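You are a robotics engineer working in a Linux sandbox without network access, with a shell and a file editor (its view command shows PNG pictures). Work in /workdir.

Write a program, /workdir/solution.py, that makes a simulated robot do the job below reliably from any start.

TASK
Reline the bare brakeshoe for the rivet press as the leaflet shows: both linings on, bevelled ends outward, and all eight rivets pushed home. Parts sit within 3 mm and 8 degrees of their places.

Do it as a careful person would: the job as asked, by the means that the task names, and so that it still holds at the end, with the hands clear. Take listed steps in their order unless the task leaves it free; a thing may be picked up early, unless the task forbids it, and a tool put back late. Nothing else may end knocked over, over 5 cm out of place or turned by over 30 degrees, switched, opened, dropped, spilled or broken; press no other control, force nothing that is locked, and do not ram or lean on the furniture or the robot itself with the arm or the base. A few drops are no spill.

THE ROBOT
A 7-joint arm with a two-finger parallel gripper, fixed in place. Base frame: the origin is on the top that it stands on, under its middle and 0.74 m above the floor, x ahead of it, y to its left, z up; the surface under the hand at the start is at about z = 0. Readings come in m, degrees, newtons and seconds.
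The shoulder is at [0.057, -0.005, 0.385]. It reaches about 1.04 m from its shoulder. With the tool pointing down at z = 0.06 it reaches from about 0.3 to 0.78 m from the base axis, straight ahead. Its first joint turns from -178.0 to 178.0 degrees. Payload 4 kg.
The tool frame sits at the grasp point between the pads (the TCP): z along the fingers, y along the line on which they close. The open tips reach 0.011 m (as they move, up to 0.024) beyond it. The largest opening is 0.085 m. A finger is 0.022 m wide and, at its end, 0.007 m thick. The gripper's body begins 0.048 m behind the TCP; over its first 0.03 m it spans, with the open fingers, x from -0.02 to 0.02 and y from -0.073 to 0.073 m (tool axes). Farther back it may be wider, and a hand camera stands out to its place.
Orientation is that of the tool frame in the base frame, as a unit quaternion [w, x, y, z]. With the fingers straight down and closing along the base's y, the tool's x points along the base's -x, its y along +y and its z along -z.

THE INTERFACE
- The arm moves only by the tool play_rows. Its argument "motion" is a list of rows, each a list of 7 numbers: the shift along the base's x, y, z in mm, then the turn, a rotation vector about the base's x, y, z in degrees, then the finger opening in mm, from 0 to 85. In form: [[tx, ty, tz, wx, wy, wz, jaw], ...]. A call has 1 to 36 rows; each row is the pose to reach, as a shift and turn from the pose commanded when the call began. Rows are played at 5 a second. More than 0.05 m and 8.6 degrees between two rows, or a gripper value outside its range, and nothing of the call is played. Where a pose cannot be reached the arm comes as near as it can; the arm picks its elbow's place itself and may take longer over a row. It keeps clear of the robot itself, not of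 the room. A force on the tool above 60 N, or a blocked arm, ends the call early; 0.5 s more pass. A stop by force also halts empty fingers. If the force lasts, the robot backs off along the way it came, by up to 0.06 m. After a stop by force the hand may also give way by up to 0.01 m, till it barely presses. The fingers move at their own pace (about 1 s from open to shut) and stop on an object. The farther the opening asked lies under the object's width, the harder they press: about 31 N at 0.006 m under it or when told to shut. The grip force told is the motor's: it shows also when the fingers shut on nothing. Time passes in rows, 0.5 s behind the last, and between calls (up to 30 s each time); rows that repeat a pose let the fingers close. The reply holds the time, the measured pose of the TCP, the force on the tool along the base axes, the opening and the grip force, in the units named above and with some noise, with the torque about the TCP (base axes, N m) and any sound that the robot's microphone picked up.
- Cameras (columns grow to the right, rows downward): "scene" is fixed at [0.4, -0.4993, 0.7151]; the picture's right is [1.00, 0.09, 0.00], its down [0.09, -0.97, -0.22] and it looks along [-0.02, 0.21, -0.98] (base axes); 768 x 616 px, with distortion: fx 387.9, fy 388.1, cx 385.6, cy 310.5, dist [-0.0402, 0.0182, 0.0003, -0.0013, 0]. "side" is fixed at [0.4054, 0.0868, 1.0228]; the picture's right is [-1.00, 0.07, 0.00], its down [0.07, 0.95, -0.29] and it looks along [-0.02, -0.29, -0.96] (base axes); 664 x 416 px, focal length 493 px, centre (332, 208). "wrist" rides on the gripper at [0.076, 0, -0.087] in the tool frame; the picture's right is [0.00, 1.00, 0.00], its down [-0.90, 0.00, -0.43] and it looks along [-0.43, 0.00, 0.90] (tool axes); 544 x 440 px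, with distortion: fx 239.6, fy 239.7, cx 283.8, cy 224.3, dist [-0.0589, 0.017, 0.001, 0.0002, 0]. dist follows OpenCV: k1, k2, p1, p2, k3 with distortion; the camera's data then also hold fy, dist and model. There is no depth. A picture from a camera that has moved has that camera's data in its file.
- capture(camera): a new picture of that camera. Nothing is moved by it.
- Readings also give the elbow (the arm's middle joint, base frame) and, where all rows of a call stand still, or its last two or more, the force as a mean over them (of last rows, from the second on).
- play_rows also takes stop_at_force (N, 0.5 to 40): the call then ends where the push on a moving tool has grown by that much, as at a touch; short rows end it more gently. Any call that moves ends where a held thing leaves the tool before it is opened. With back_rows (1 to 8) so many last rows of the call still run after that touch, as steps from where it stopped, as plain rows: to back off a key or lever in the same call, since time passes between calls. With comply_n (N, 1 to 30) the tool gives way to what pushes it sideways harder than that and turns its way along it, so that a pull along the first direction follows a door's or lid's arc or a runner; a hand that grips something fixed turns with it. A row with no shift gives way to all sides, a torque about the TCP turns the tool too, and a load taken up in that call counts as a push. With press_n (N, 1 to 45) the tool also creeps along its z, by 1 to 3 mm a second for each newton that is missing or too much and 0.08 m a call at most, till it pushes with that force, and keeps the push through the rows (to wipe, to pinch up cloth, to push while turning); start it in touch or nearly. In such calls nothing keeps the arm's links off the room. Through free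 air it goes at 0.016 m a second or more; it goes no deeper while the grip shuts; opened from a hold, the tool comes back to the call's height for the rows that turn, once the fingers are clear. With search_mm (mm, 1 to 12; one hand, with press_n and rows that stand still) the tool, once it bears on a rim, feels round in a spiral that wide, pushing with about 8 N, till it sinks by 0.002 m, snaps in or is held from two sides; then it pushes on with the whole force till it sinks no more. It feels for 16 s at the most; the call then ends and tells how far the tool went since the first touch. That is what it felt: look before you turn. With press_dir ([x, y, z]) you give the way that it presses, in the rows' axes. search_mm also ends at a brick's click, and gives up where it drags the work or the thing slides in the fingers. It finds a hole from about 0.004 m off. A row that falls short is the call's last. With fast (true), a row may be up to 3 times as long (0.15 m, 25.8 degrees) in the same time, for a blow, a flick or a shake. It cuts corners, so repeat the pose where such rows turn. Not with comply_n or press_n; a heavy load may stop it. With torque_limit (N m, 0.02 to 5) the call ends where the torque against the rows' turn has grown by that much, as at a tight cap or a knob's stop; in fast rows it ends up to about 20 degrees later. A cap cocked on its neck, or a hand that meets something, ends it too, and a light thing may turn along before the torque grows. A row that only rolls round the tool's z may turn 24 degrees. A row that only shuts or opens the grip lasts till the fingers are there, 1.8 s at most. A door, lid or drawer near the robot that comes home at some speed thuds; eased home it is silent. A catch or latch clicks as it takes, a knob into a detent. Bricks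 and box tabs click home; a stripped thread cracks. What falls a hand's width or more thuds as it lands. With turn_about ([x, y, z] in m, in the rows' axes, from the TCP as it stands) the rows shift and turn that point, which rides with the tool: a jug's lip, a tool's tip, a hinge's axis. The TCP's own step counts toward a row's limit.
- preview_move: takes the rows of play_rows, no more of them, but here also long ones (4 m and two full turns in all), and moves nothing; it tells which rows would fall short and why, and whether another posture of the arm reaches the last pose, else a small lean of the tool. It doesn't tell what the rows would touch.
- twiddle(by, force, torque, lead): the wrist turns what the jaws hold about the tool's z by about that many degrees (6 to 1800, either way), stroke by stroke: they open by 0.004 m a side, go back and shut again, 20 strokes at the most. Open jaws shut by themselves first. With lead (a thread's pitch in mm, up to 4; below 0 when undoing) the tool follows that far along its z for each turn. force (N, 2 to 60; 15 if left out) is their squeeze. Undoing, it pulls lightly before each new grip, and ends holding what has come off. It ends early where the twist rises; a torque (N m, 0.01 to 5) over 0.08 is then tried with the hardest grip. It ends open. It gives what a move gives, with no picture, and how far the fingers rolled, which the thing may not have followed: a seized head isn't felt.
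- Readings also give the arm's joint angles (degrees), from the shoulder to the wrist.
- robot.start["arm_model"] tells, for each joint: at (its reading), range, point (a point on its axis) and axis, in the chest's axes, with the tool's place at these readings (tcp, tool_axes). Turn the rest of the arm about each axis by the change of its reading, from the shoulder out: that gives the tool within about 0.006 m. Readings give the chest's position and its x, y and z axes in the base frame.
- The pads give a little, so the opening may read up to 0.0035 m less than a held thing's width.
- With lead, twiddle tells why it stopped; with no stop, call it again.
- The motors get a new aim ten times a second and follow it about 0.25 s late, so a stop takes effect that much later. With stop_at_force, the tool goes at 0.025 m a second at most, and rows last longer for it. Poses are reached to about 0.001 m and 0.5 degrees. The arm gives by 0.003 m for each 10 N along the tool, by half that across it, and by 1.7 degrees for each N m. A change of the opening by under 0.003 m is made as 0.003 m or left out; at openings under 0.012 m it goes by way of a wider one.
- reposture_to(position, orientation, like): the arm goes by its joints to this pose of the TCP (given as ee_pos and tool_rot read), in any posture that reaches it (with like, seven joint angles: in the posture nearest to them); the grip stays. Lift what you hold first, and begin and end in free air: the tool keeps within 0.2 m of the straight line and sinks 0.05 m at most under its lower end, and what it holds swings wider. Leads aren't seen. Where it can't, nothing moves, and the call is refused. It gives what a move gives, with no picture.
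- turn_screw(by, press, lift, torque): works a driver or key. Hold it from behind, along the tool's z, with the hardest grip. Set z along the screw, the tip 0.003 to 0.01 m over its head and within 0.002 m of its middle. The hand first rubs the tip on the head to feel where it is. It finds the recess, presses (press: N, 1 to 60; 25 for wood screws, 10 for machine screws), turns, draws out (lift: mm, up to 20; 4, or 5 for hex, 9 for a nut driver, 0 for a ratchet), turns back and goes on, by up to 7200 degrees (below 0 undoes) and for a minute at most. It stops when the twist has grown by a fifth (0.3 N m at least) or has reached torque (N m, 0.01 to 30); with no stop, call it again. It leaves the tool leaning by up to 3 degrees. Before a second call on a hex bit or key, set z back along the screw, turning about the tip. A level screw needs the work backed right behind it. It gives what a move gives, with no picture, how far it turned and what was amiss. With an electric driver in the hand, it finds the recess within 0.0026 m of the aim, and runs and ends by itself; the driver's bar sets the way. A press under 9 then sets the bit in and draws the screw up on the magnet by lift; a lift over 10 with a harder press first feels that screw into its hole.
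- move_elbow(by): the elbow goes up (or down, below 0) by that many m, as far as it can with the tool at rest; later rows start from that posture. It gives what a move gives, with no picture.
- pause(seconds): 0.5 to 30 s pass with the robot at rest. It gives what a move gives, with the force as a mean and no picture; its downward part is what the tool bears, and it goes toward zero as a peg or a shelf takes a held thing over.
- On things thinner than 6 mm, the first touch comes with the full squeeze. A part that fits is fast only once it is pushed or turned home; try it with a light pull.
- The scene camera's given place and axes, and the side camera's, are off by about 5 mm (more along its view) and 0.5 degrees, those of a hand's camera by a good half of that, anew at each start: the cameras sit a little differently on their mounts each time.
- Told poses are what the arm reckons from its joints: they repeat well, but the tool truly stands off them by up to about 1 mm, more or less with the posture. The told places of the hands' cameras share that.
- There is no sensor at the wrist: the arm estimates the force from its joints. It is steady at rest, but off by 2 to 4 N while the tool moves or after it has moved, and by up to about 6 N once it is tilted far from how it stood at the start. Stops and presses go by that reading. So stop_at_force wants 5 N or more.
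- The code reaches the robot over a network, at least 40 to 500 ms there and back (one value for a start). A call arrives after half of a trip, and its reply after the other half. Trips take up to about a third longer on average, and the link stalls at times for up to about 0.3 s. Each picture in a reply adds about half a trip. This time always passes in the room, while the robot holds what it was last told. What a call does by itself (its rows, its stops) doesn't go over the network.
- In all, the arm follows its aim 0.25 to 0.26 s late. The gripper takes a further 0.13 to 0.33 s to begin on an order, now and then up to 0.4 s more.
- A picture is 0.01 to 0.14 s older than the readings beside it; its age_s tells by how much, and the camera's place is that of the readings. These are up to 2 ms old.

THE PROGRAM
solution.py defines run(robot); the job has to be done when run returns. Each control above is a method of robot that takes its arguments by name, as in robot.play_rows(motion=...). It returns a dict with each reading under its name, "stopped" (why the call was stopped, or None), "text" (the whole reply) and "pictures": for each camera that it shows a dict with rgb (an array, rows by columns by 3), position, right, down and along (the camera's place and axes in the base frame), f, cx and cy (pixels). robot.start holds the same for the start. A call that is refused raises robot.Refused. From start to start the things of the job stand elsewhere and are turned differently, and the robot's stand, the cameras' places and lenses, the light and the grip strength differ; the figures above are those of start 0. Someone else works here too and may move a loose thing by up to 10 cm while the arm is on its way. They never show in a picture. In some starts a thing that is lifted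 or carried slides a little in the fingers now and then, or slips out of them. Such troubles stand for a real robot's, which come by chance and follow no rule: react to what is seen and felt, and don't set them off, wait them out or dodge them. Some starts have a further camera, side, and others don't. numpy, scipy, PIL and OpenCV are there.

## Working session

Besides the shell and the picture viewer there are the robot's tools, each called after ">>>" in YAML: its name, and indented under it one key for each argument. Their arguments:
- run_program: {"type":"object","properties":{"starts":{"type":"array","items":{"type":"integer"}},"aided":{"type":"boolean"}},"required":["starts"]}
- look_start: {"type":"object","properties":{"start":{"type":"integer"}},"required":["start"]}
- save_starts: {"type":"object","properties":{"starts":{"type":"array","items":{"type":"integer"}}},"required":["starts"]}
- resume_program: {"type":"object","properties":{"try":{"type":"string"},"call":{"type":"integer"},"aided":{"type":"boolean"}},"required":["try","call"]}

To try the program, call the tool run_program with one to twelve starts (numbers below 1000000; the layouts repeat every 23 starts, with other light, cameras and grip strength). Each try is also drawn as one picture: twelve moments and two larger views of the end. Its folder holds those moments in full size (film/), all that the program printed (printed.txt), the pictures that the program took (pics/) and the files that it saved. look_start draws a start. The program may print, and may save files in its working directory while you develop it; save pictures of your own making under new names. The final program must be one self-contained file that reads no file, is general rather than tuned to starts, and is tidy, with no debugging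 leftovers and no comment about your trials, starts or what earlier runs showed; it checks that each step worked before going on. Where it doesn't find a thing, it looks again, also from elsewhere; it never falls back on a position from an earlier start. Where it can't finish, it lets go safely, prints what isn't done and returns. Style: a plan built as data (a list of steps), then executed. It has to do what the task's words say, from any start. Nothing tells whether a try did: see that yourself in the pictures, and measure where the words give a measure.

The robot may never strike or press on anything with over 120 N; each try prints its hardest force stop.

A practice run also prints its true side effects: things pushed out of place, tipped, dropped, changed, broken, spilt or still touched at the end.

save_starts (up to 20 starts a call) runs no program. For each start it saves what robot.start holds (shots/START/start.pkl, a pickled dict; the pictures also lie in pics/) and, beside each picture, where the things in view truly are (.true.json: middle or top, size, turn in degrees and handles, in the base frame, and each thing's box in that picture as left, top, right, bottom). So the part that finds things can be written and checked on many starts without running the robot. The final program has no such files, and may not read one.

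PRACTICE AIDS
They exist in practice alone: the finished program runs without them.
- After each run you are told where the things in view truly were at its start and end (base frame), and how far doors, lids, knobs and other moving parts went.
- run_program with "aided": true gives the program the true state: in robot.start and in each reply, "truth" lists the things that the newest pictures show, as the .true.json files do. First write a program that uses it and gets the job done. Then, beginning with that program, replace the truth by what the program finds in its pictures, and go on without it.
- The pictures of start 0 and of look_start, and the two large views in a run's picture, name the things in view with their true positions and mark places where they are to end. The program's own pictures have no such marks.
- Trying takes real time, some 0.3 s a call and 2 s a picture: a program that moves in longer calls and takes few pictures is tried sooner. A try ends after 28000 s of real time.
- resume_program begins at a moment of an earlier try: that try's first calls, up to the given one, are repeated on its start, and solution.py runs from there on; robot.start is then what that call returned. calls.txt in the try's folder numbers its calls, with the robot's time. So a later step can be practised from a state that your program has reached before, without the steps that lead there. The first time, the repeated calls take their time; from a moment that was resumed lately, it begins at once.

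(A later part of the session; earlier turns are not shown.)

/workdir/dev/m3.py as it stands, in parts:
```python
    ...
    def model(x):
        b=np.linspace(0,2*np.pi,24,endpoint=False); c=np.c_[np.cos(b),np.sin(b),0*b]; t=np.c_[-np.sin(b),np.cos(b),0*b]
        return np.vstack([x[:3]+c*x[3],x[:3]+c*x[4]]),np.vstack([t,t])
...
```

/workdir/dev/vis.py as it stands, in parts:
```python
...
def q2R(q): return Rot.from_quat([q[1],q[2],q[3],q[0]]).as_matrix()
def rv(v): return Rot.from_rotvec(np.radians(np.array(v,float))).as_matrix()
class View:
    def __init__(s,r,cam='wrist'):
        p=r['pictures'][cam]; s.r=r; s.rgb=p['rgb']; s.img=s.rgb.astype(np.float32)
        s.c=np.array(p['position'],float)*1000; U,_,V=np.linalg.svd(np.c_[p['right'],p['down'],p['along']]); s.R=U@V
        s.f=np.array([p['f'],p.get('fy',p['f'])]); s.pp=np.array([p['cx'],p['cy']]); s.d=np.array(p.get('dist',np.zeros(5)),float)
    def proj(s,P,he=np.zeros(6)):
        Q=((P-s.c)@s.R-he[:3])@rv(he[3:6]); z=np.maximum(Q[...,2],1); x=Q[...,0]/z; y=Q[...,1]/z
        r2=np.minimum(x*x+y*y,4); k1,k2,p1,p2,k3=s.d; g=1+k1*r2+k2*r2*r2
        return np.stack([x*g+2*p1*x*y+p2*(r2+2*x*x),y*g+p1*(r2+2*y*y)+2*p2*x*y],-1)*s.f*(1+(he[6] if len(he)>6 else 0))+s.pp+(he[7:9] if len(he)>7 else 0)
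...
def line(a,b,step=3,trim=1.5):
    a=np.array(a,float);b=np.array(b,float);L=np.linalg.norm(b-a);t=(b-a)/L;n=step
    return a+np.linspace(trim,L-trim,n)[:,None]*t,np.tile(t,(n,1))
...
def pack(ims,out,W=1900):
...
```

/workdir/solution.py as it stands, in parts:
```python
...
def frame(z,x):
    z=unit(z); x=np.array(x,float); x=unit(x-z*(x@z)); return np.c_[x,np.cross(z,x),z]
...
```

View /workdir/view/a.png

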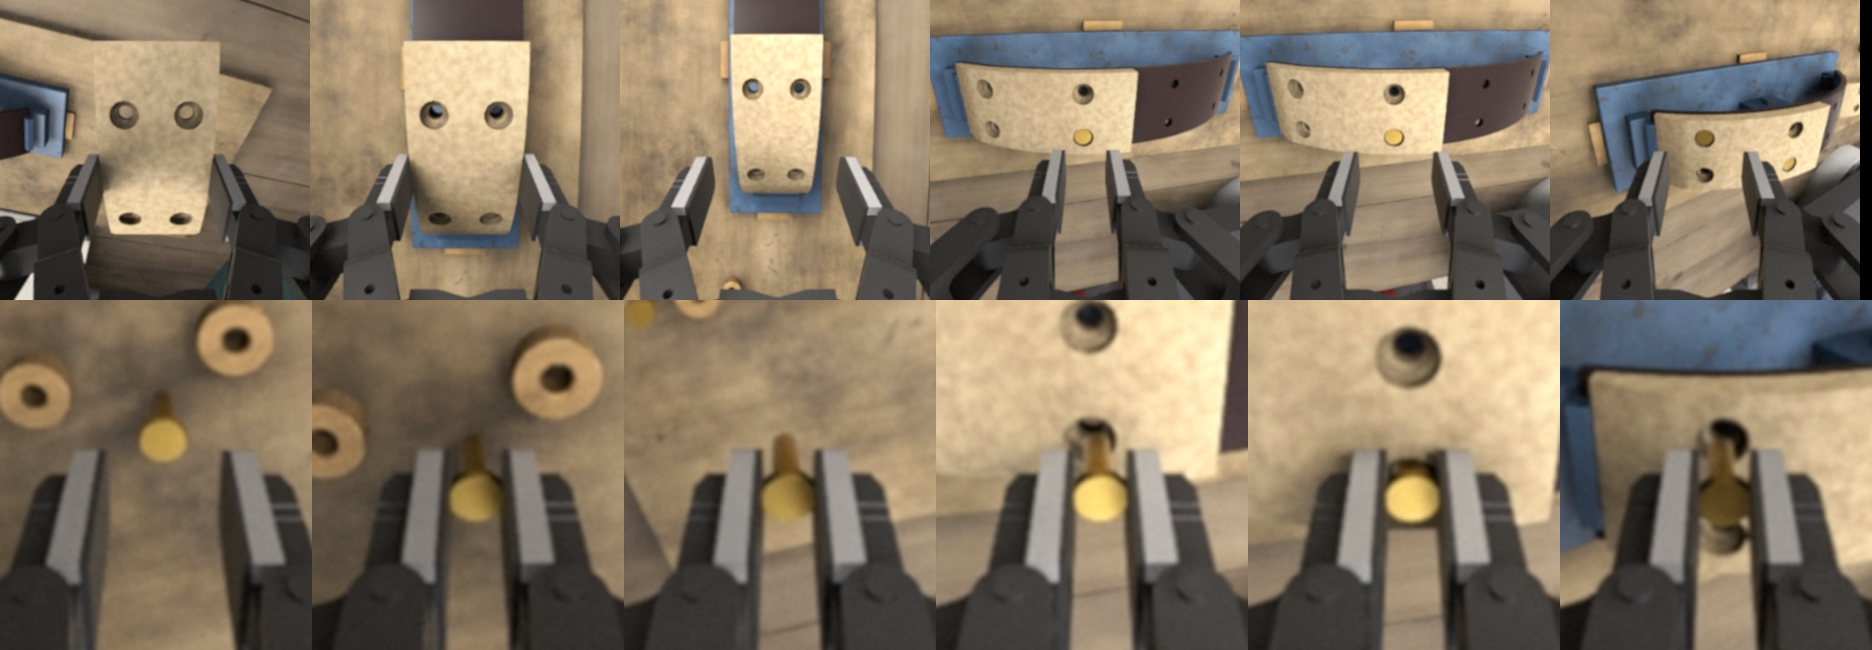

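```bash
cd /workdir; rm view/a.png; cat > dev/m4.py <<'E'
import sys,json,itertools; sys.path.insert(0,'dev')
from vis import *
ms=[];
for i in range(23):
    s=pickle.load(open(f'shots/{i}/start.pkl','rb')); v=View(s); R=q2R(s['tool_rot']); p=np.array(s['ee_pos'])*1000
    ms.append(np.r_[R.T@(v.c-p),np.degrees(Rot.from_matrix(R.T@v.R@rv([0,0,-90])).as_rotvec())])
    m=s['arm_model']; P=np.array(m['point'])*1000
    if i<3: print([np.linalg.norm(P[a]-P[b]).round(1) for a,b in((1,3),(3,5))],np.array(m['tool_axes'])@(P[5]-np.array(m['tcp'])*1000),P[0],P[1])
print(np.mean(ms,0),np.std(ms,0))
def box(c,h,R=np.eye(3)):
    C=np.array(list(itertools.product((-1,1),repeat=3))); return [(np.array(c)+R@(a*h),np.array(c)+R@(b*h)) for a in C for b in C if abs(a-b).sum()==2 and (a-b).sum()>0]
hand=box([76+5,0,-87-11],np.array([21,21,12]),rv([0,-25.5,0]))+box([0,0,-63],np.array([20,73,15]))+box([0,0,-115],np.array([38,42,37]))+box([55,0,-160],np.array([30,47,18]))
ims=[]
def show(i,cam,segs,scale,pad=25):
    s=pickle.load(open(f'shots/{i}/start.pkl','rb')); v=View(s,cam); U=v.proj(np.array(segs(s)))
    x0,y0=np.maximum(U.reshape(-1,2).min(0)-pad,0).astype(int); x1,y1=(U.reshape(-1,2).max(0)+pad).astype(int)
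    im=cv2.resize((255*(v.rgb[y0:y1,x0:x1]/255)**.7).astype(np.uint8),None,fx=scale,fy=scale,interpolation=cv2.INTER_CUBIC)
    for a,b in (U-[x0,y0])*scale: cv2.line(im,tuple(a.astype(int).tolist()),tuple(b.astype(int).tolist()),(255,0,0),1)
    ims.append(im)
H=lambda s:np.array(hand)@q2R(s['tool_rot']).T+np.array(s['ee_pos'])*1000
show(3,'scene',H,2.5); show(12,'scene',H,1.5); show(4,'scene',H,3)
ped=lambda s:box([-10,0,85],np.array([130,110,15]))
show(2,'scene',ped,1); show(0,'scene',ped,1.5); show(5,'scene',ped,1.5);show(17,'side',ped,1.3)
def leaf(c,yaw):
    R=rv([0,0,yaw]); q=[np.array(c)+R@np.array(p) for p in([-210,-96,0],[210,-96,0],[210,96,265],[-210,96,265])]; return lambda s:[(q[k],q[(k+1)%4]) for k in range(4)]
show(3,'scene',leaf([582,293,0],-90),1.3); show(17,'scene',leaf([561,462,0],-90),2.5)
pack(ims,'view/a.png',1500)
E
python3 dev/m4.py
```

```text
[np.float64(420.8), np.float64(314.4)] [   0.0617   -0.2262 -309.5005] [  60.     0.  -128.3] [57.2 -4.6  0. ]
[np.float64(420.8), np.float64(314.4)] [  -0.1309   -0.1166 -309.5001] [  60.     0.  -128.3] [56.9 -4.4  0. ]
[np.float64(420.8), np.float64(314.4)] [  -0.1524   -0.1381 -309.5004] [  60.     0.  -128.3] [63.5 -4.1  0. ]
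[ 76.1642  -0.056  -86.6027   0.0075 -25.4778   0.0005] [0.5421 0.6116 0.1514 0.0616 0.0538 0.0596]
```

View /workdir/view/a.png

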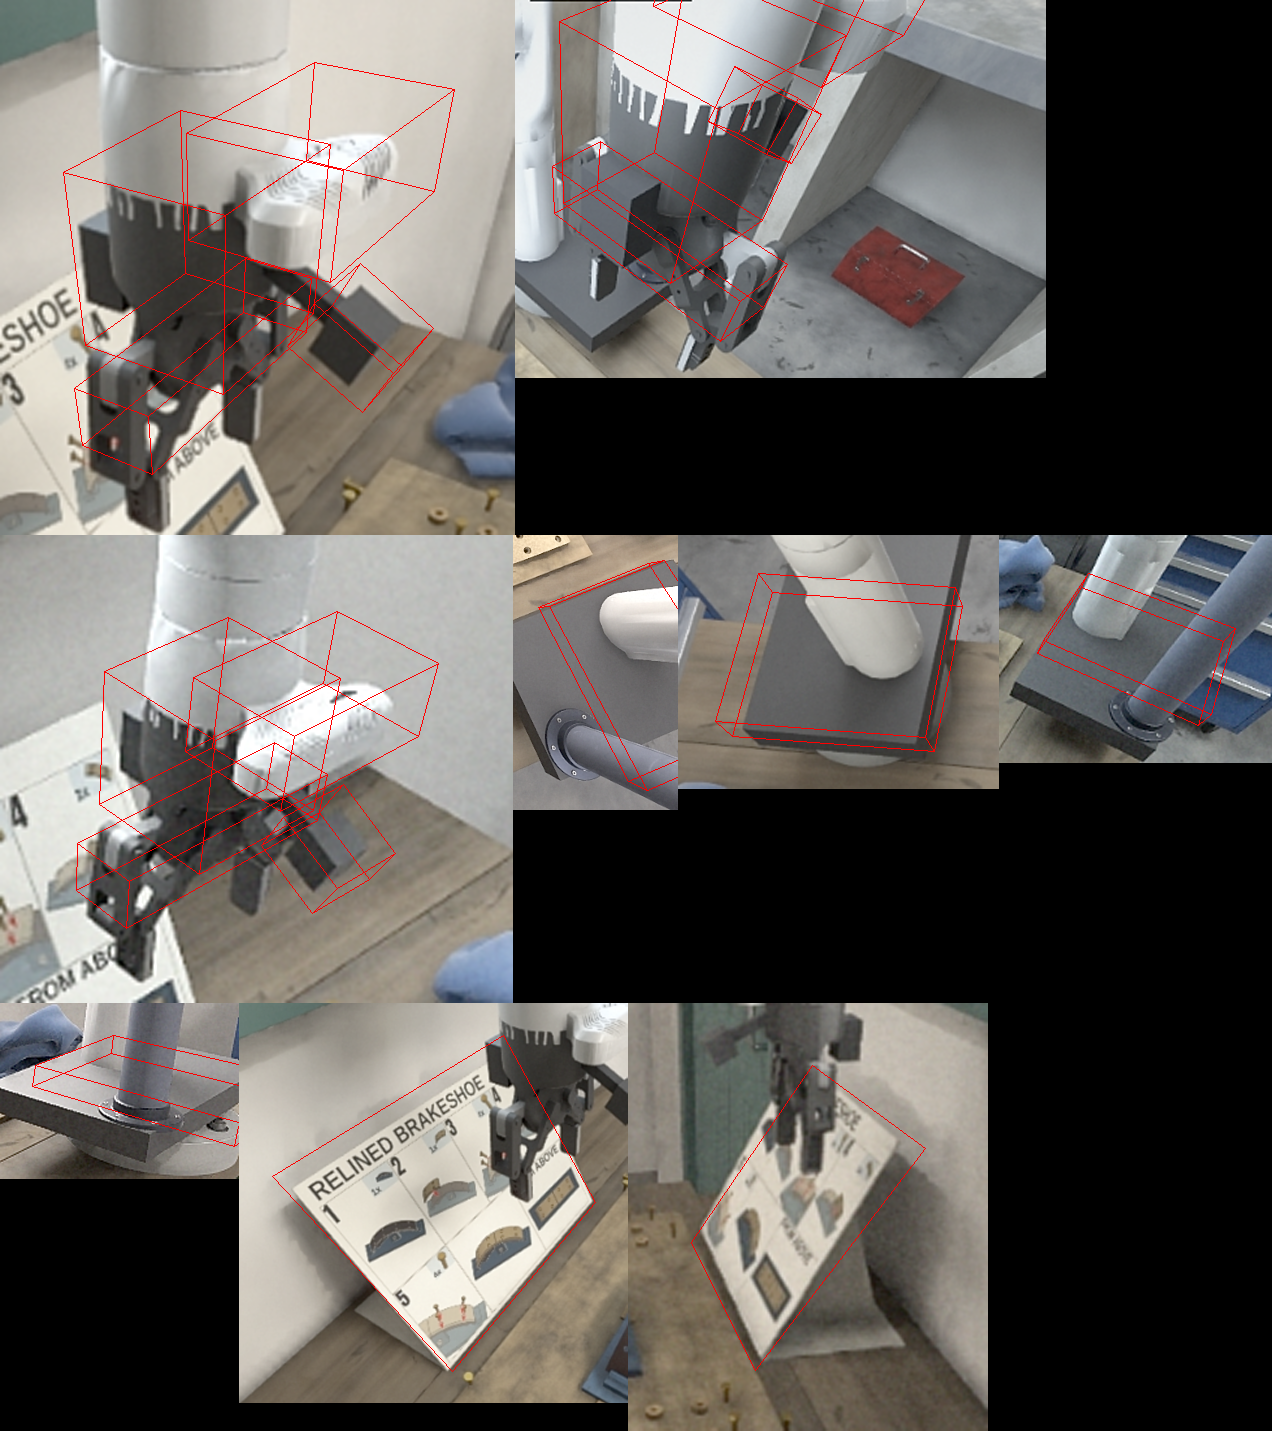

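```bash
cd /workdir; rm view/a.png; mkdir -p src; cat > src/10_base.py <<'E'
"""Reline a brakeshoe: left lining, its four rivets, right lining, its four rivets.

Lengths are in mm and angles in degrees. A pose is a 4 x 4 matrix. The frames are:
  board   on the table under the shoe's middle; x along the shoe, y towards the leaflet
  lining  in the middle of its outer face; x towards the bevelled end, z outward
  rivet   in the middle of its head; the shank runs along -z
"""
import itertools
from dataclasses import dataclass

import cv2
import numpy as np
from scipy import ndimage
from scipy.optimize import least_squares
from scipy.spatial.transform import Rotation

# The parts
BOARD_X, BOARD_Y, BOARD_TOP = 360, (-100, 180), 12
CRADLE_X, CRADLE_Y, CRADLE_TOP = 150, 45, 24
SHOE_RADIUS, SHOE_TOP, HALF_WIDTH = 165, 95, 28
LINING_RADIUS, LINING_ARC, LINING_SEAT = 174, 22, 22.5
BEVEL_START, BEVEL_RADIUS = 16.5, 168.2
HOLE_ARC, HOLE_Y, HOLE_RADIUS, BORE_RADIUS = 11, 15, 3.2, 6.55
HEAD_RADIUS, HEAD_HALF, SHANK_RADIUS, SHANK_END = 6, 1.5, 2.5, 21.5
RING_RADIUS, RING_TOP = 9.7, 21
RINGS = np.array([(x, y, RING_TOP) for x in (-291, -235, 235, 291) for y in (45, 97)], float)
LEAFLET_HALF, LEAFLET_LENGTH, LEAFLET_LEAN = 210, 305, 30

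# The robot
SHOULDER = np.array([60.0, 0.0, 385.0])
UPPER_ARM, FOREARM, HAND_LENGTH = 420.8, 314.4, 309.5
NEAREST, FARTHEST = 252, 720
PAD_HALF, PAD_LENGTH = 11, 37.5
WIDE_OPEN = 85
UP = np.array([0.0, 0.0, 1.0])
POINT_DOWN = np.diag([1.0, -1.0, -1.0, 1.0])


class Setback(Exception):
    """A step did not work this time."""


# ---------------------------------------------------------------- geometry

inv = np.linalg.inv


def norm(v):
    return np.linalg.norm(v, axis=-1)


def unit(v):
    v = np.asarray(v, float)
    return v / np.maximum(norm(v), 1e-9)[..., None]


def wrap(angle):
    return (angle + 180) % 360 - 180


def sin(angle):
    return np.sin(np.radians(angle))


def cos(angle):
    return np.cos(np.radians(angle))


def bearing(v):
    return np.degrees(np.arctan2(v[1], v[0]))


def angle_between(a, b):
    return np.degrees(np.arccos(np.clip(unit(a) @ unit(b), -1, 1)))


def shift(x=0.0, y=0.0, z=0.0):
    pose = np.eye(4)
    pose[:3, 3] = x, y, z
    return pose


def turn(x=0.0, y=0.0, z=0.0):
    pose = np.eye(4)
    pose[:3, :3] = cv2.Rodrigues(np.radians(np.array([x, y, z], float)))[0]
    return pose


def turn_of(pose):
    return Rotation.from_matrix(pose[:3, :3]).as_rotvec(degrees=True)


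def at(pose):
    return pose[:3, 3]


def axis(pose):
    return pose[:3, 2]


def carry(pose, points):
    return np.asarray(points, float) @ pose[:3, :3].T + at(pose)


def nudge(pose, change):
    """The pose shifted and turned in its own axes."""
    return pose @ shift(*change[:3]) @ turn(*change[3:])


def swing(a, b):
    """The shortest turn that takes direction a to direction b, as a rotation vector."""
    return unit(np.cross(a, b)) * angle_between(a, b)


def grid(*values):
    return np.stack(np.meshgrid(*values, indexing="ij"), -1).astype(float)


def cloud(*values):
    return grid(*values).reshape(-1, len(values))


def on_arc(radius, angle, y):
    return np.stack(np.broadcast_arrays(radius * sin(angle), y, radius * cos(angle)), -1).astype(float)


SHOE_AXIS = shift(z=SHOE_TOP - SHOE_RADIUS)


def lining_seat(side):
    """Where a lining belongs, in the board's frame; side is -1 (left) or 1 (right)."""
    return SHOE_AXIS @ turn(z=90 - 90 * side) @ turn(y=LINING_SEAT) @ shift(z=LINING_RADIUS)


def along_lining(angle, y=0.0):
    """A place on a lining's outer face, in the lining's frame."""
    return shift(z=-LINING_RADIUS) @ turn(y=angle) @ shift(y=y, z=LINING_RADIUS)


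BORES = [along_lining(a * HOLE_ARC, b * HOLE_Y) for a, b in ((-1, 1), (1, -1), (-1, -1), (1, 1))]


def tip_reach(gap):
    """How far the finger tips reach beyond the grasp point at this opening."""
    return np.sqrt(57.15 ** 2 - (gap / 2 - 5.7) ** 2) - 32.75


E
cat > src/20_view.py <<'E'
# ---------------------------------------------------------------- pictures

class View:
    """A picture with its camera's lens and pose; for the wrist camera also the hand's state."""

    def __init__(self, picture, tool=None, gap=None, mount=None):
        self.rgb = np.asarray(picture["rgb"], np.float32)
        self.focus = np.array([picture["f"], picture.get("fy", picture["f"])])
        self.centre = np.array([picture["cx"], picture["cy"]]) - 0.5
        self.dist = np.array(picture.get("dist", np.zeros(5)), float)
        self.tool, self.gap = tool, gap
        self.camera = told_camera(picture) if tool is None else tool @ mount
        self.open = np.zeros(self.rgb.shape[:2], np.float32)
        self.open[3:-3, 3:-3] = 1
        if tool is not None:
            for corners in finger_hulls(gap):
                outline = cv2.convexHull(np.round(self.project(carry(tool, corners))).astype(np.int32))
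                cv2.fillConvexPoly(self.open, outline, 0)

    def project(self, points, camera=None):
        camera = self.camera if camera is None else camera
        local = (points - at(camera)) @ camera[:3, :3]
        depth = np.maximum(local[..., 2], 1)
        x, y = np.clip(local[..., 0] / depth, -9, 9), np.clip(local[..., 1] / depth, -9, 9)
        r2 = np.minimum(x * x + y * y, 4)
        k1, k2, p1, p2, k3 = self.dist
        gain = 1 + r2 * (k1 + r2 * (k2 + r2 * k3))
        bent = (x * gain + 2 * p1 * x * y + p2 * (r2 + 2 * x * x), y * gain + p1 * (r2 + 2 * y * y) + 2 * p2 * x * y)
        return np.stack(bent, -1) * self.focus + self.centre

    def read(self, layer, points):
        """A layer's values at these points, and whether the picture shows them."""
        pixels = self.project(points)
        return sample(layer, pixels), sample(self.open, pixels) > 0.99

    def blueness(self):
        red, _, blue = cv2.split(cv2.GaussianBlur(self.rgb, (0, 0), 1))
        return (blue - red) / (blue + red + 10)

    def lightness(self):
        return np.log(self.rgb.mean(2) + 10)


def told_camera(picture):
    pose = shift(*np.array(picture["position"]) * 1000)
    left, _, right = np.linalg.svd(np.c_[picture["right"], picture["down"], picture["along"]])
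    pose[:3, :3] = left @ right
    return pose


def finger_hulls(gap):
    """Corners of the convex pieces of the gripper that the wrist camera sees."""
    tip, half = tip_reach(gap), gap / 2
    hulls = [cloud((-22, 22), (-75, 75), (-75, -46))]
    for side in (-1, 1):
        pieces = (cloud((-11.5, 11.5), (half - 0.3, half + 8.5), (tip - 40, tip + 1)),
                  cloud((-9, 9), (half, half + 16), (tip - 40, tip - 3)),
                  np.r_[cloud((-16, 16), (half, half + 22), (tip - 50, tip - 35)),
                        cloud((-21, 21), (4, 75), (-70, -60)),
                        cloud((-16, 16), (half + 36,), (tip - 42,))])
        hulls += [piece * (1, side, 1) for piece in pieces]
    return hulls


def sample(layer, pixels):
    if layer.ndim == 3:
        return np.stack([sample(layer[..., k], pixels) for k in range(layer.shape[2])], -1)
    return ndimage.map_coordinates(layer, [pixels[..., 1], pixels[..., 0]], order=1, mode="nearest")


def ramp(value, low, high):
    return np.clip((value - low) / (high - low), 0, 1)


def peaks(score, spacing, least):
    """The cells of the local maxima of a map, best first."""
    cells = np.argwhere((score == ndimage.maximum_filter(score, spacing)) & (score > least))
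    return sorted(map(tuple, cells), key=lambda cell: -score[cell])


# ---------------------------------------------------------------- edge models
# A model is an array with one row for each edge point: its place, its tangent, the normal of
# its face, and how squarely (a cosine) that face has to be seen for the edge to count.

def edge(points, tangents, normals, facing):
    points, tangents, normals = np.broadcast_arrays(points, tangents, normals)
    return np.c_[points, tangents, normals, np.full(len(points), facing)]


def line_edge(a, b, count, normal, facing=0.3):
    a, b = np.array(a, float), np.array(b, float)
    return edge(np.linspace(a, b, count + 2)[1:-1], unit(b - a), normal, facing)


def arc_edge(radius, first, last, y, count):
    angles = np.linspace(first, last, count)
    return edge(on_arc(radius, angles, y), on_arc(1, angles + 90, 0), on_arc(1, angles, 0), 0.35)


def circle_edge(radius, count, facing=0.45):
    angles = np.arange(count) * 360 / count
    spokes = np.c_[cos(angles), sin(angles), 0 * angles]
    return edge(spokes * radius, np.cross(UP, spokes), UP, facing)


def posed(pose, model):
    rotation = pose[:3, :3].T
    return np.c_[carry(pose, model[:, :3]), model[:, 3:6] @ rotation, model[:, 6:9] @ rotation, model[:, 9]]


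def cradle_model():
    edges = []
    for a in (-1, 1):
        edges.append(line_edge((a * CRADLE_X, -CRADLE_Y, CRADLE_TOP), (a * CRADLE_X, CRADLE_Y, CRADLE_TOP), 16, UP))
        edges += [line_edge((a * CRADLE_X, b, CRADLE_TOP), (a * 100, b, CRADLE_TOP), 9, UP) for b in (-CRADLE_Y, CRADLE_Y)]
    return np.vstack(edges)


def shoe_model():
    edges = [posed(SHOE_AXIS, arc_edge(SHOE_RADIUS, -42, 42, y, 50)) for y in (-HALF_WIDTH, HALF_WIDTH)]
    for side, bore in itertools.product((-1, 1), BORES):
        edges.append(posed(lining_seat(side) @ bore @ shift(z=SHOE_RADIUS - LINING_RADIUS), circle_edge(HOLE_RADIUS, 14)))
    return np.vstack(edges + [cradle_model()])


def lining_model():
    slope = on_arc(1, LINING_ARC + 18, 0)
    ends = [(LINING_RADIUS, -LINING_ARC, on_arc(1, -LINING_ARC, 0)), (BEVEL_RADIUS, LINING_ARC + 0.3, slope)]
    edges = [line_edge(on_arc(radius, angle, -HALF_WIDTH), on_arc(radius, angle, HALF_WIDTH), 20, normal, 0.15)
             for radius, angle, normal in ends]
    for y in (-HALF_WIDTH, HALF_WIDTH):
        edges.append(arc_edge(LINING_RADIUS, 1 - LINING_ARC, BEVEL_START - 0.5, y, 30))
        edges.append(line_edge(on_arc(LINING_RADIUS, BEVEL_START, y), on_arc(BEVEL_RADIUS, LINING_ARC, y), 6, slope, 0.15))
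    outline = posed(shift(z=-LINING_RADIUS), np.vstack(edges))
    return np.vstack([outline] + [posed(bore, circle_edge(BORE_RADIUS, 18, 0.4)) for bore in BORES])


SHOE_EDGES, LINING_EDGES = shoe_model(), lining_model()


@dataclass
class Match:
    """Where a picture shows edges near those of a model."""
    rows: np.ndarray
    pixels: np.ndarray
    across: np.ndarray
    expected: int

    def misses(self, view, points, camera=None):
        return ((view.project(points[self.rows], camera) - self.pixels) * self.across).sum(1)


def match_edges(view, model, reach):
    """Looks for a colour step within reach (pixels) of each visible point of a posed model."""
    pixels = view.project(model[:, :3])
    faces = (unit(at(view.camera) - model[:, :3]) * model[:, 6:9]).sum(1) > model[:, 9]
    rows = np.flatnonzero(faces & (sample(view.open, pixels) > 0.99))
    pixels = pixels[rows]
    along = unit(view.project(model[rows, :3] + 0.3 * model[rows, 3:6]) - pixels)
    across = along[:, ::-1] * (-1, 1)
    offsets = np.arange(-reach - 1.5, reach + 1.6, 0.5)
    line = pixels[:, None] + across[:, None] * offsets[:, None]
    colours = sum(sample(view.rgb, line + k * along[:, None]) for k in (-0.6, 0.6)) / 2
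    steps = norm(colours[:, 4:] - colours[:, :-4])
    offsets, before, step, after = offsets[3:-3], steps[:, :-2], steps[:, 1:-1], steps[:, 2:]
    crest = (step >= before) & (step > after) & (step > 7) & (sample(view.open, line[:, 3:-3]) > 0.99)
    best = (crest * step * np.exp(-0.5 * (offsets / reach) ** 2)).argmax(1)
    pick = np.arange(len(rows)), best
    offset = offsets[best] + 0.25 * (before - after)[pick] / np.minimum((before - 2 * step + after)[pick], -1e-6)
    found = crest[pick]
    return Match(rows[found], (pixels + across * offset[:, None])[found], across[found], len(rows))


def settle(misses, change, slack, tolerance):
    """A few robust Gauss-Newton steps; slack is how far each unknown may stray from zero."""
    slack = np.maximum(np.array(slack, float), 1e-4)
    error = misses(change)
    slopes = np.stack([(misses(change + step) - error) / 0.01 for step in np.eye(len(change)) * 0.01], 1)
    step = np.zeros(len(change))
    for _ in range(6):
        weighted = slopes.T / (1 + ((error + slopes @ step) / tolerance) ** 2)
        step = -np.linalg.solve(weighted @ slopes + np.diag(slack ** -2), weighted @ error + change / slack ** 2)
    return change + step


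def fit_edges(views, model, guess, slack, reaches=(6, 4, 3, 2, 1.5)):
    """Fits a model's pose to pictures. Gives the pose and the share of its edges that they confirm."""
    change = np.zeros(6)

    def misses(trial):
        points = carry(nudge(guess, trial), model[:, :3])
        return np.concatenate([match.misses(view, points) for view, match in zip(views, matches)])

    for reach in reaches:
        matches = [match_edges(view, posed(nudge(guess, change), model), reach) for view in views]
        change = settle(misses, change, slack, reach / 4)
    expected = max(sum(match.expected for match in matches), len(model) / 3)
    return nudge(guess, change), np.exp(-0.5 * (misses(change) / 0.7) ** 2).sum() / expected


E
cat > src/30_shoe.py <<'E'
# ---------------------------------------------------------------- finding the shoe

def pattern_mean(layer_at, points, cell):
    """For each cell of a map, the mean of a layer over a pattern of points round that cell."""
    total = 0
    for x, y, z in points:
        total = total + np.roll(layer_at(z), (-round(x / cell), -round(y / cell)), (0, 1))
    return total / len(points)


def shoe_guesses(views, centre, span, cell):
    """Likely board poses, best first: a dark arch on a blue plate with wood all round."""
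    rim = np.r_[cloud(np.linspace(-135, 135, 8), (-38, 38), (CRADLE_TOP,)), cloud((-141, 141), (-25, 0, 25), (CRADLE_TOP,))]
    around = np.r_[cloud(np.linspace(-140, 140, 6), (-62, 62), (BOARD_TOP,)), cloud((-168, 168), (-35, 0, 35), (BOARD_TOP,))]
    arch = np.round(carry(SHOE_AXIS, on_arc(SHOE_RADIUS, *cloud((-36, -22, -7, 7, 22, 36), (-19, 19)).T)))
    steps = np.arange(-span, span + 1, cell)
    floor = grid(centre[0] + steps, centre[1] + steps, (0,))[:, :, 0]
    yaws = np.arange(0, 180, 3)
    scores = np.zeros((len(yaws),) + floor.shape[:2], np.float32)
    for view in views:
        blueness, lightness = view.blueness(), view.lightness()
        wood = ramp(-blueness, 0.03, 0.13)
        dark = ramp(np.average(lightness, weights=wood + 1e-6) - lightness, 0, 0.4) * ramp(-blueness, -0.15, -0.05)
        patterns = []
        for layer, points in ((ramp(blueness, 0.05, 0.18), rim), (wood, around), (dark, arch)):
            patterns.append(({z: np.prod(view.read(layer, floor + z * UP), 0) for z in set(points[:, 2])}, points))
        for score, yaw in zip(scores, yaws):
            score += np.prod([pattern_mean(maps.get, np.c_[carry(turn(z=yaw), points)[:, :2], points[:, 2]], cell)
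                              for maps, points in patterns], 0)
    guesses = []
    for cell_index in peaks(scores.max(0), round(150 / cell), 0.08)[:3]:
        board = shift(*floor[cell_index]) @ turn(z=yaws[scores.argmax(0)[cell_index]])
        guesses.append(board if at(inv(board))[1] < 0 else board @ turn(z=180))
    return guesses


def calibrate(views, board, mount):
    """Fits the board's pose and the wrist camera's seat on the hand to pictures of the bare shoe."""
    slack = [20, 20, 2, 0.15, 0.15, 5] + [3, 3, 4, 0.4, 0.4, 0.4]
    change = np.zeros(12)

    def misses(trial):
        points, seat = carry(nudge(board, trial[:6]), SHOE_EDGES[:, :3]), nudge(mount, trial[6:])
        return np.concatenate([match.misses(view, points, view.tool @ seat) for view, match in zip(views, matches)])

    for reach in (10, 8, 6, 4, 3, 2, 1.5, 1.5):
        matches = [match_edges(view, posed(nudge(board, change[:6]), SHOE_EDGES), reach) for view in views]
        change = settle(misses, change, slack, reach / 4)
        for view in views:
            view.camera = view.tool @ nudge(mount, change[6:])
    support = (abs(misses(change)) < 1).sum() / max(1, sum(match.expected for match in matches))
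    return nudge(board, change[:6]), nudge(mount, change[6:]), support


E
cat > src/50_arm.py <<'E'
# ---------------------------------------------------------------- the arm

def wrist_of(tool):
    """The wrist's centre, from the shoulder."""
    return at(tool) - HAND_LENGTH * axis(tool) - SHOULDER


def attitude(tool):
    """The tool's lean from straight down (a rotation vector) and the bearing of its camera side."""
    lean = swing(-UP, axis(tool))
    return lean, bearing((turn(*-lean) @ tool)[:3, 0])


def tool_pose(place, lean, heading):
    return shift(*place) @ turn(*lean) @ turn(z=heading) @ POINT_DOWN


def plain_posture(tool):
    """Roughly the joint angles that reach a pose with the elbow up."""
    wrist = wrist_of(tool)
    span = np.clip(norm(wrist), NEAREST, FARTHEST)
    rise = np.degrees(np.arccos((UPPER_ARM ** 2 + span ** 2 - FOREARM ** 2) / (2 * UPPER_ARM * span)))
    elbow = np.degrees(np.arccos((span ** 2 - UPPER_ARM ** 2 - FOREARM ** 2) / (2 * UPPER_ARM * FOREARM)))
    shoulder = angle_between(UP, wrist) - rise
    pointing = axis(turn(y=-shoulder - elbow) @ turn(z=-bearing(wrist)) @ tool)
    bend = np.copysign(angle_between(UP, pointing), pointing[0])
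    return [bearing(wrist), shoulder, 0, elbow, 0, bend, wrap(attitude(tool)[1] - bearing(wrist))]


def strain(tool):
    """How awkward a pose is for the arm: 0 if easy, infinite if out of reach."""
    span = norm(wrist_of(tool))
    if not NEAREST <= span <= FARTHEST:
        return np.inf
    bend, spin = np.abs(plain_posture(tool)[5:])
    if bend > 112 or spin > 160:
        return np.inf
    return 2 * (ramp(-span, -NEAREST - 25, -NEAREST) + ramp(span, FARTHEST - 30, FARTHEST)
                + ramp(bend, 95, 112) + ramp(spin, 115, 160))


def within_reach(tool):
    """The pose, drawn level towards or away from the shoulder as far as the arm needs."""
    wrist = wrist_of(tool)
    span = np.clip(norm(wrist), NEAREST, FARTHEST)
    level = np.sqrt(max(span ** 2 - wrist[2] ** 2, 0))
    return shift(*(unit(wrist[:2]) * level - wrist[:2])) @ tool


def straight(start, goal, step=40.0):
    """Poses along the direct way from start to goal."""
    way, rotation = at(goal) - at(start), turn_of(goal @ inv(start))
    count = int(max(1, np.ceil(norm(way) / step), np.ceil(norm(rotation) / 8)))
    return [shift(*(at(start) + way * k)) @ turn(*rotation * k) @ shift(*-at(start)) @ start
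            for k in np.arange(1, count + 1) / count]


class Arm:
    """The robot's controls in terms of poses."""

    def __init__(self, robot):
        self.robot = robot
        self.note(robot.start)
        self.jaw = min(self.gap, WIDE_OPEN)
        self.told_mount = inv(self.tool) @ told_camera(robot.start["pictures"]["wrist"])
        self.mount = self.told_mount

    def note(self, reading):
        w, x, y, z = reading["tool_rot"]
        self.tool = shift(*np.array(reading["ee_pos"]) * 1000)
        self.tool[:3, :3] = Rotation.from_quat([x, y, z, w]).as_matrix()
        self.gap = reading["finger_gap"] * 1000
        self.force = np.array(reading["force"])
        self.joints = reading["joint angles"]
        self.stopped = reading["stopped"]

    def view(self, name, picture):
        if name != "wrist":
            return View(picture)
        return View(picture, told_camera(picture) @ inv(self.told_mount), self.gap, self.mount)

    def look(self, name="wrist"):
        return self.view(name, self.robot.capture(camera=name)["pictures"][name])

    def rows(self, poses):
        return [[*map(float, at(pose) - at(self.tool)), *map(float, turn_of(pose @ inv(self.tool))), float(self.jaw)]
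                for pose in poses]

    def follow(self, poses, **options):
        """Plays poses that lie close together. Tells whether they all were played."""
        while poses:
            rows = list(itertools.takewhile(lambda row: norm(row[3:6]) < 170, self.rows(poses[:36])))
            self.note(self.robot.play_rows(motion=rows, **options))
            if self.stopped or norm(at(self.tool) - at(poses[len(rows) - 1])) > 8:
                return False
            poses = poses[len(rows):]
            if poses:
                poses = straight(self.tool, poses[0]) + poses[1:]
        return True

    def move(self, goal, step=40.0, **options):
        return self.follow(straight(self.tool, goal, step), **options)

    def trim(self, goal, tolerance=0.4):
        """Takes up what the arm has left of the way to a pose."""
        for _ in range(3):
            if norm(at(self.tool) - at(goal)) > tolerance or norm(turn_of(goal @ inv(self.tool))) > 0.4:
                self.move(goal, 10)

    def grip(self, opening):
        self.jaw = opening
        self.follow([self.tool] * 2)

    def can_follow(self, poses):
        stride = len(poses) // 30 + 1
        reply = self.robot.preview_move(motion=self.rows(poses[::-1][::stride][::-1]))
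        return "would fall short" not in reply["text"]

    def heading(self):
        """The bearing of the camera side, counted on as far as the wrist is wound."""
        outward = bearing(wrist_of(self.tool))
        wound = self.joints[6] + self.joints[4] * cos(self.joints[5])
        return outward + wound + wrap(attitude(self.tool)[1] - outward - wound)

    def route(self, goal, level):
        """Poses up to a height, across and down to a goal, with the camera turning round the outside."""
        posture = plain_posture(goal)
        first = np.r_[at(self.tool)[:2], max(level, at(self.tool)[2]), attitude(self.tool)[0], self.heading()]
        last = np.r_[at(goal)[:2], max(level, at(goal)[2]), attitude(goal)[0], posture[0] + posture[6]]
        count = int(max(norm((last - first)[:3]) / 38, norm((last - first)[3:]) / 7.5)) + 2
        corners = straight(self.tool, tool_pose(first[:3], first[3:6], first[6]))
        corners += [tool_pose(s[:3], s[3:6], s[6]) for s in np.linspace(first, last, count)[1:]]
        corners += straight(corners[-1], goal)
        poses = [self.tool]
        for corner in corners:
            poses += straight(poses[-1], within_reach(corner), 45)
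        return poses[1:]

    def unwind(self, goal):
        """Goes to a pose in free air by the joints, into the plain posture."""
        x, y, z, w = Rotation.from_matrix(goal[:3, :3]).as_quat()
        self.note(self.robot.reposture_to(position=(at(goal) / 1000).tolist(), orientation=[float(v) for v in (w, x, y, z)],
                                          like=[float(angle) for angle in plain_posture(goal)]))


# ---------------------------------------------------------------- keeping clear

def hand_boxes(gap):
    """The hand as boxes in the tool frame: low corner, high corner, the margin wanted round it."""
    tip, half = tip_reach(gap), gap / 2
    return [((-11, -half - 7.5, tip - 8), (11, half + 7.5, tip), 0),
            ((-11, -half - 14, tip - 38), (11, half + 14, tip - 6), 1),
            ((-18, -half - 38, -48), (18, half + 38, tip - 37), 4),
            ((-20, -73, -100), (20, 73, -48), 6),
            ((-42, -42, -350), (42, 42, -80), 10),
            ((40, -22, -130), (103, 22, -76), 8),
            ((-68, -25, -135), (-35, 25, -85), 8),
            ((0, -48, -178), (80, 48, -135), 10)]


def pedestal_points():
    """The plate that the robot stands on, and its first link."""
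    plate = cloud(np.linspace(-115, 115, 13), np.linspace(-115, 220, 19), (100,))
    column = [carry(shift(SHOULDER[0]) @ turn(z=angle), cloud((55,), (0,), np.arange(110, 440, 30)))
              for angle in range(-120, 121, 30)]
    return np.vstack([plate] + column)


def shoe_points():
    """The lined shoe and its end stops, in the board's frame."""
    return carry(SHOE_AXIS, on_arc(LINING_RADIUS, *cloud(np.linspace(-54, 54, 45), np.linspace(-HALF_WIDTH, HALF_WIDTH, 5)).T))


def floor_height(points, margin=0.0):
    """The height of the table, board or cradle plate under points of the board's frame."""
    x, y = abs(points[..., 0]) - margin, points[..., 1]
    on_board = (x < BOARD_X) & (y > BOARD_Y[0] - margin) & (y < BOARD_Y[1] + margin)
    return np.where((x < CRADLE_X) & (abs(y) < CRADLE_Y + margin), CRADLE_TOP, BOARD_TOP * on_board)


def clearance(tool, boxes, obstacles, board):
    """The least room that the hand's boxes have beyond their margins."""
    local = carry(inv(tool), obstacles)
    local = local[(abs(local[:, :2]) < 150).all(1)]
    low, high, margin = (np.array(column, float) for column in zip(*boxes))
    beyond = np.maximum(low[:, None] - local, local - high[:, None])
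    room = (norm(np.maximum(beyond, 0)) + np.minimum(beyond.max(2), 0)).min(1, initial=50)
    corners = carry(inv(board) @ tool, low[:, None] + (high - low)[:, None] * CUBE)
    above = (corners[..., 2] - floor_height(corners, 2)).min(1)
    return (np.minimum(room, above) - margin).min()


CUBE = cloud((0, 1), (0, 1), (0, 1))


E
cat > dev/rec.py <<'E'

# ---- development recorder
import pickle as _pickle, traceback as _tb
np.set_printoptions(precision=1, suppress=True, linewidth=170)
class Recorder:
    def __init__(s, robot):
        s._r=robot; s.Refused=robot.Refused; s.start=robot.start; s.log=[('start',{},s._slim(robot.start))]; s.truth=robot.start.get('truth')
    def _slim(s,r):
        r=dict(r); r['pictures']={k:{**{a:b for a,b in v.items() if a!='rgb'},'png':cv2.imencode('.png',v['rgb'])[1]} for k,v in r.get('pictures',{}).items()}; return r
    def mark(s,tag,**kw): s.log.append(('mark',{'tag':tag,**kw},{}))
    def __getattr__(s,name):
        f=getattr(s._r,name)
        def call(**kw):
            r=f(**kw); s.log.append((name,kw,s._slim(r))); s.truth=r.get('truth') or s.truth
            if r.get('stopped') and 'as was asked' not in r['stopped'] or 'short' in r['text'] or 'sound' in r['text']: print('  !!',name,r.get('t'),str(r['stopped'])[:120],[l[:200] for l in r['text'].split('\n') if 'short' in l or 'sound' in l])
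            return r
        return call
_run=run
def run(robot):
    global REC
    REC=Recorder(robot)
    try: _run(REC)
    except Exception: print(_tb.format_exc())
    finally: _pickle.dump(REC.log,open('log.pkl','wb'))
E
cat > dev/e3.py <<'E'
class Job:
    def __init__(s,robot):
        s.arm=Arm(robot); s.board=None; s.obst=pedestal_points()
    def room(s,tool): return clearance(tool,hand_boxes(s.arm.gap),s.obst,s.board)
    def travel(s,goal):
        for level in (80,120,160,200,250,300,340):
            path=s.arm.route(goal,level)
            if min(map(s.room,path))>=min(15,s.room(goal)-1,s.room(s.arm.tool)-1): break
        if not s.arm.can_follow(path): print('cannot',at(goal),np.array(plain_posture(goal)),s.arm.joints); return False
        ok=s.arm.follow(path); print(ok,level,len(path),at(goal),np.array(plain_posture(goal)).round(0),np.array(s.arm.joints).round(0)); return ok
    def viewpoint(s,target,distance,side,slant,prefer=None):
        eye=carry(s.board,np.array(target)+distance*np.array([sin(slant)*cos(side),sin(slant)*sin(side),cos(slant)])); tg=carry(s.board,target)
        best=[]
        for h in range(-180,180,15):
            for pitch in (0,10,20):
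                t=tool_pose((0,0,0),(0,0,0),h); ray=(t@s.arm.mount@turn(x=pitch))[:3,2]
                t=turn(*swing(ray,tg-eye))@t; t=shift(*(eye-at(t@s.arm.mount)))@t
                pp=plain_posture(t)
                c=strain(t)+norm(attitude(t)[0])/30+abs(pitch-10)/30+(abs(pp[0]+pp[6]-s.arm.heading())/90 if prefer is None else abs(wrap(h-bearing(s.board[:3,0])-prefer))/20)
                if np.isfinite(c): best.append((c,t))
        for c,t in sorted(best,key=lambda b:b[0]):
            if s.room(t)>15: return t
    def see(s,*a,tag=''):
        t=s.viewpoint(*a)
        if t is None: print('no viewpoint',a); return
        if s.travel(t): REC.mark(tag); return s.arm.look()
def run(robot):
    J=Job(robot); A=J.arm
    G=shoe_guesses([A.view(*i) for i in robot.start['pictures'].items()],(300,0),750,8)
    J.board=G[0]; print('guess',at(G[0]),bearing(G[0][:3,0]))
    leaf=carry(shift(y=195)@turn(x=-30),cloud(np.arange(-320,321,20),(0,),np.arange(0,310,20)))
    cloth=cloud(np.arange(420,620,20),np.arange(-90,170,20),(110,))
    J.obst=np.vstack([pedestal_points(),carry(J.board,np.vstack([shoe_points(),leaf,cloth]))])
    v=J.see((0,0,60),300,90,3,tag='shoe0')
    J.board=shoe_guesses([v],at(J.board),270,3)[0]
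    J.board,sup=fit_edges([v],SHOE_EDGES,J.board,(20,20,4,.5,.5,5)); print('fit',at(J.board),bearing(J.board[:3,0]),sup)
    V=[v]+[J.see(*a,tag='shoe') for a in(((-40,0,80),200,180,20,180),((0,0,80),190,90,20,90),((30,0,80),200,45,15,30),((0,0,80),200,-90,5,90))]
    J.board,A.mount,sup=calibrate([v for v in V if v],J.board,A.mount); m=inv(A.told_mount)@A.mount
    print('cal',at(J.board),bearing(J.board[:3,0]),sup,at(m),turn_of(m)*10)
    REC.mark('cal',board=J.board,mount=A.mount)
    for j in (56,24,0): A.grip(j); REC.mark('jaw'); A.look()
    A.grip(85)
    for sd in(1,-1):
        for a in(((280*sd,-50,20),240,90+30*sd,15),((295*sd,100,20),230,90,10),((295*sd,100,20),230,90+90*sd,30),((295*sd,100,20),230,-90+30*sd*-1,25)):
            J.see(*a,tag='survey%d'%sd)
E
cat src/[1-5]*.py dev/e3.py dev/rec.py > solution.py; cat > dev/t1.py <<'E'
import sys,pickle,json,glob,time; sys.path.insert(0,'.')
from solution import *
for i in range(23):
    s=pickle.load(open(f'shots/{i}/start.pkl','rb'))
    class R: start=s
    A=Arm(R); t=time.time()
    T=[t for f in glob.glob(f'shots/{i}/pics/*.true.json') for t in json.load(open(f))['things'] if 'shoe' in t['name']]
    T=T[0] if T else {'centre':[.385,.011,0],'yaw':-135}
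    out=[]
    for cams in(['scene','wrist','side'],['scene','wrist']):
        G=shoe_guesses([A.view(c,s['pictures'][c]) for c in cams],(300,0),750,8)
        out.append((len(G),(at(G[0])[:2]-np.array(T['centre'][:2])*1000),round(wrap(bearing(G[0][:3,0])-T['yaw']))) if G else None)
    print(i,out,round(time.time()-t,1))
E
python3 dev/t1.py
```

```text
0 [(3, array([2., 3.]), 0), (3, array([2., 3.]), 0)] 0.5
1 [(3, array([-2.,  1.]), 0), (3, array([-2.,  1.]), 0)] 0.5
2 [(3, array([-3.,  2.]), 0), (3, array([-3.,  2.]), 0)] 0.5
3 [(3, array([5., 2.]), 0), (3, array([ 5., 10.]), 0)] 0.5
4 [(3, array([-3.,  0.]), 0), (3, array([-3.,  0.]), 0)] 0.5
5 [(3, array([ -3., -10.]), 0), (2, array([-3.,  6.]), 0)] 0.5
6 [(3, array([-3.,  2.]), 0), (3, array([5., 2.]), 0)] 0.5
7 [(3, array([-3.,  2.]), 0), (3, array([  5., -14.]), 0)] 0.5
8 [(3, array([5., 0.]), 0), (3, array([5., 0.]), 0)] 0.5
9 [(3, array([-3.,  0.]), 0), (3, array([-3.,  0.]), 0)] 0.5
10 [(3, array([-3.,  8.]), 0), (3, array([-3.,  8.]), 3)] 0.5
11 [(3, array([-3., -1.]), 0), (3, array([-3., -1.]), 0)] 0.5
12 [(2, array([-3., 10.]), 0), (2, array([-3., 10.]), 0)] 0.5
13 [(3, array([-3., -1.]), 0), (3, array([-3.,  7.]), 0)] 0.5
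14 [(3, array([5., 0.]), 0), (3, array([ 5., -8.]), 0)] 0.5
15 [(3, array([-3.,  2.]), 0), (3, array([-3.,  2.]), 0)] 0.5
16 [(3, array([-1., -4.]), 0), (3, array([-1., -4.]), 0)] 0.5
17 [(3, array([ 149., -346.]), -24), (3, array([ 213., -474.]), -96)] 0.5
18 [(3, array([ 5., -1.]), 0), (3, array([ 5., -1.]), 0)] 0.5
19 [(3, array([5., 2.]), 0), (3, array([-3.,  2.]), 0)] 0.5
20 [(3, array([-3.,  0.]), 0), (2, array([-3.,  0.]), 0)] 0.5
21 [(3, array([-3.,  2.]), 0), (3, array([-3., 10.]), 0)] 0.5
22 [(3, array([ 5., -1.]), 0), (3, array([ 5., -1.]), 0)] 0.5
```

```bash
cd /workdir; python3 - <<'E'
p='src/30_shoe.py'; s=open(p).read()
s=s.replace("""            score += np.prod([pattern_mean(maps.get, np.c_[carry(turn(z=yaw), points)[:, :2], points[:, 2]], cell)
                              for maps, points in patterns], 0)
""","""            blue_rim, wood_around, dark_arch = (pattern_mean(maps, points, yaw, cell) for maps, points in patterns)
            score += blue_rim * wood_around ** 3 * dark_arch
""").replace('''def pattern_mean(layer_at, points, cell):
    """For each cell of a map, the mean of a layer over a pattern of points round that cell."""
    total = 0
    for x, y, z in points:
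        total = total + np.roll(layer_at(z), (-round(x / cell), -round(y / cell)), (0, 1))
    return total / len(points)
''','''def pattern_mean(maps, points, yaw, cell):
    """For each cell, the mean over a turned pattern of points round it; there is a map for each height."""
    offsets = np.round(carry(turn(z=yaw), points)[:, :2] / cell).astype(int)
    return sum(np.roll(maps[z], -offset, (0, 1)) for offset, z in zip(offsets, points[:, 2])) / len(points)
''').replace("0.08)[:3]","0.05)[:3]")
open(p,'w').write(s)
E
cat src/[1-5]*.py dev/e3.py dev/rec.py > solution.py; python3 dev/t1.py | awk '{printf "%s; ", $0}' | sed 's/array//g;s/ //g'
```

```text
0[(3,([2.,3.]),0),(3,([2.,3.]),0)]0.5;1[(3,([-2.,-15.]),0),(3,([-2.,-15.]),0)]0.5;2[(3,([-3.,2.]),0),(3,([-3.,2.]),0)]0.5;3[(3,([5.,2.]),0),(3,([5.,2.]),0)]0.5;4[(3,([-3.,0.]),0),(1,([-3.,0.]),0)]0.5;5[(2,([-3.,-10.]),0),(3,([5.,6.]),0)]0.5;6[(2,([-3.,2.]),0),(3,([5.,2.]),0)]0.5;7[(3,([-3.,2.]),0),(3,([5.,-14.]),0)]0.5;8[(3,([5.,0.]),0),(3,([5.,0.]),0)]0.5;9[(3,([-3.,0.]),0),(3,([-3.,0.]),0)]0.5;10[(3,([-3.,8.]),0),(3,([-3.,8.]),3)]0.5;11[(3,([-3.,-1.]),0),(1,([5.,7.]),0)]0.5;12[(2,([-3.,10.]),0),(2,([-3.,10.]),0)]0.5;13[(2,([-3.,-1.]),0),(2,([-3.,7.]),0)]0.5;14[(3,([5.,-8.]),0),(3,([5.,-8.]),0)]0.5;15[(3,([-3.,2.]),0),(2,([-3.,2.]),3)]0.5;16[(3,([-1.,-4.]),0),(3,([-1.,-4.]),0)]0.5;17[(3,([13.,22.]),0),(3,([21.,30.]),-3)]0.5;18[(3,([5.,-1.]),0),(3,([5.,-1.]),0)]0.5;19[(3,([5.,2.]),0),(2,([-3.,2.]),0)]0.5;20[(2,([-3.,0.]),0),(2,([-3.,0.]),0)]0.5;21[(3,([-3.,2.]),0),(3,([-3.,10.]),0)]0.5;22[(3,([5.,-1.]),0),(3,([5.,-1.]),0)]0.5;
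```

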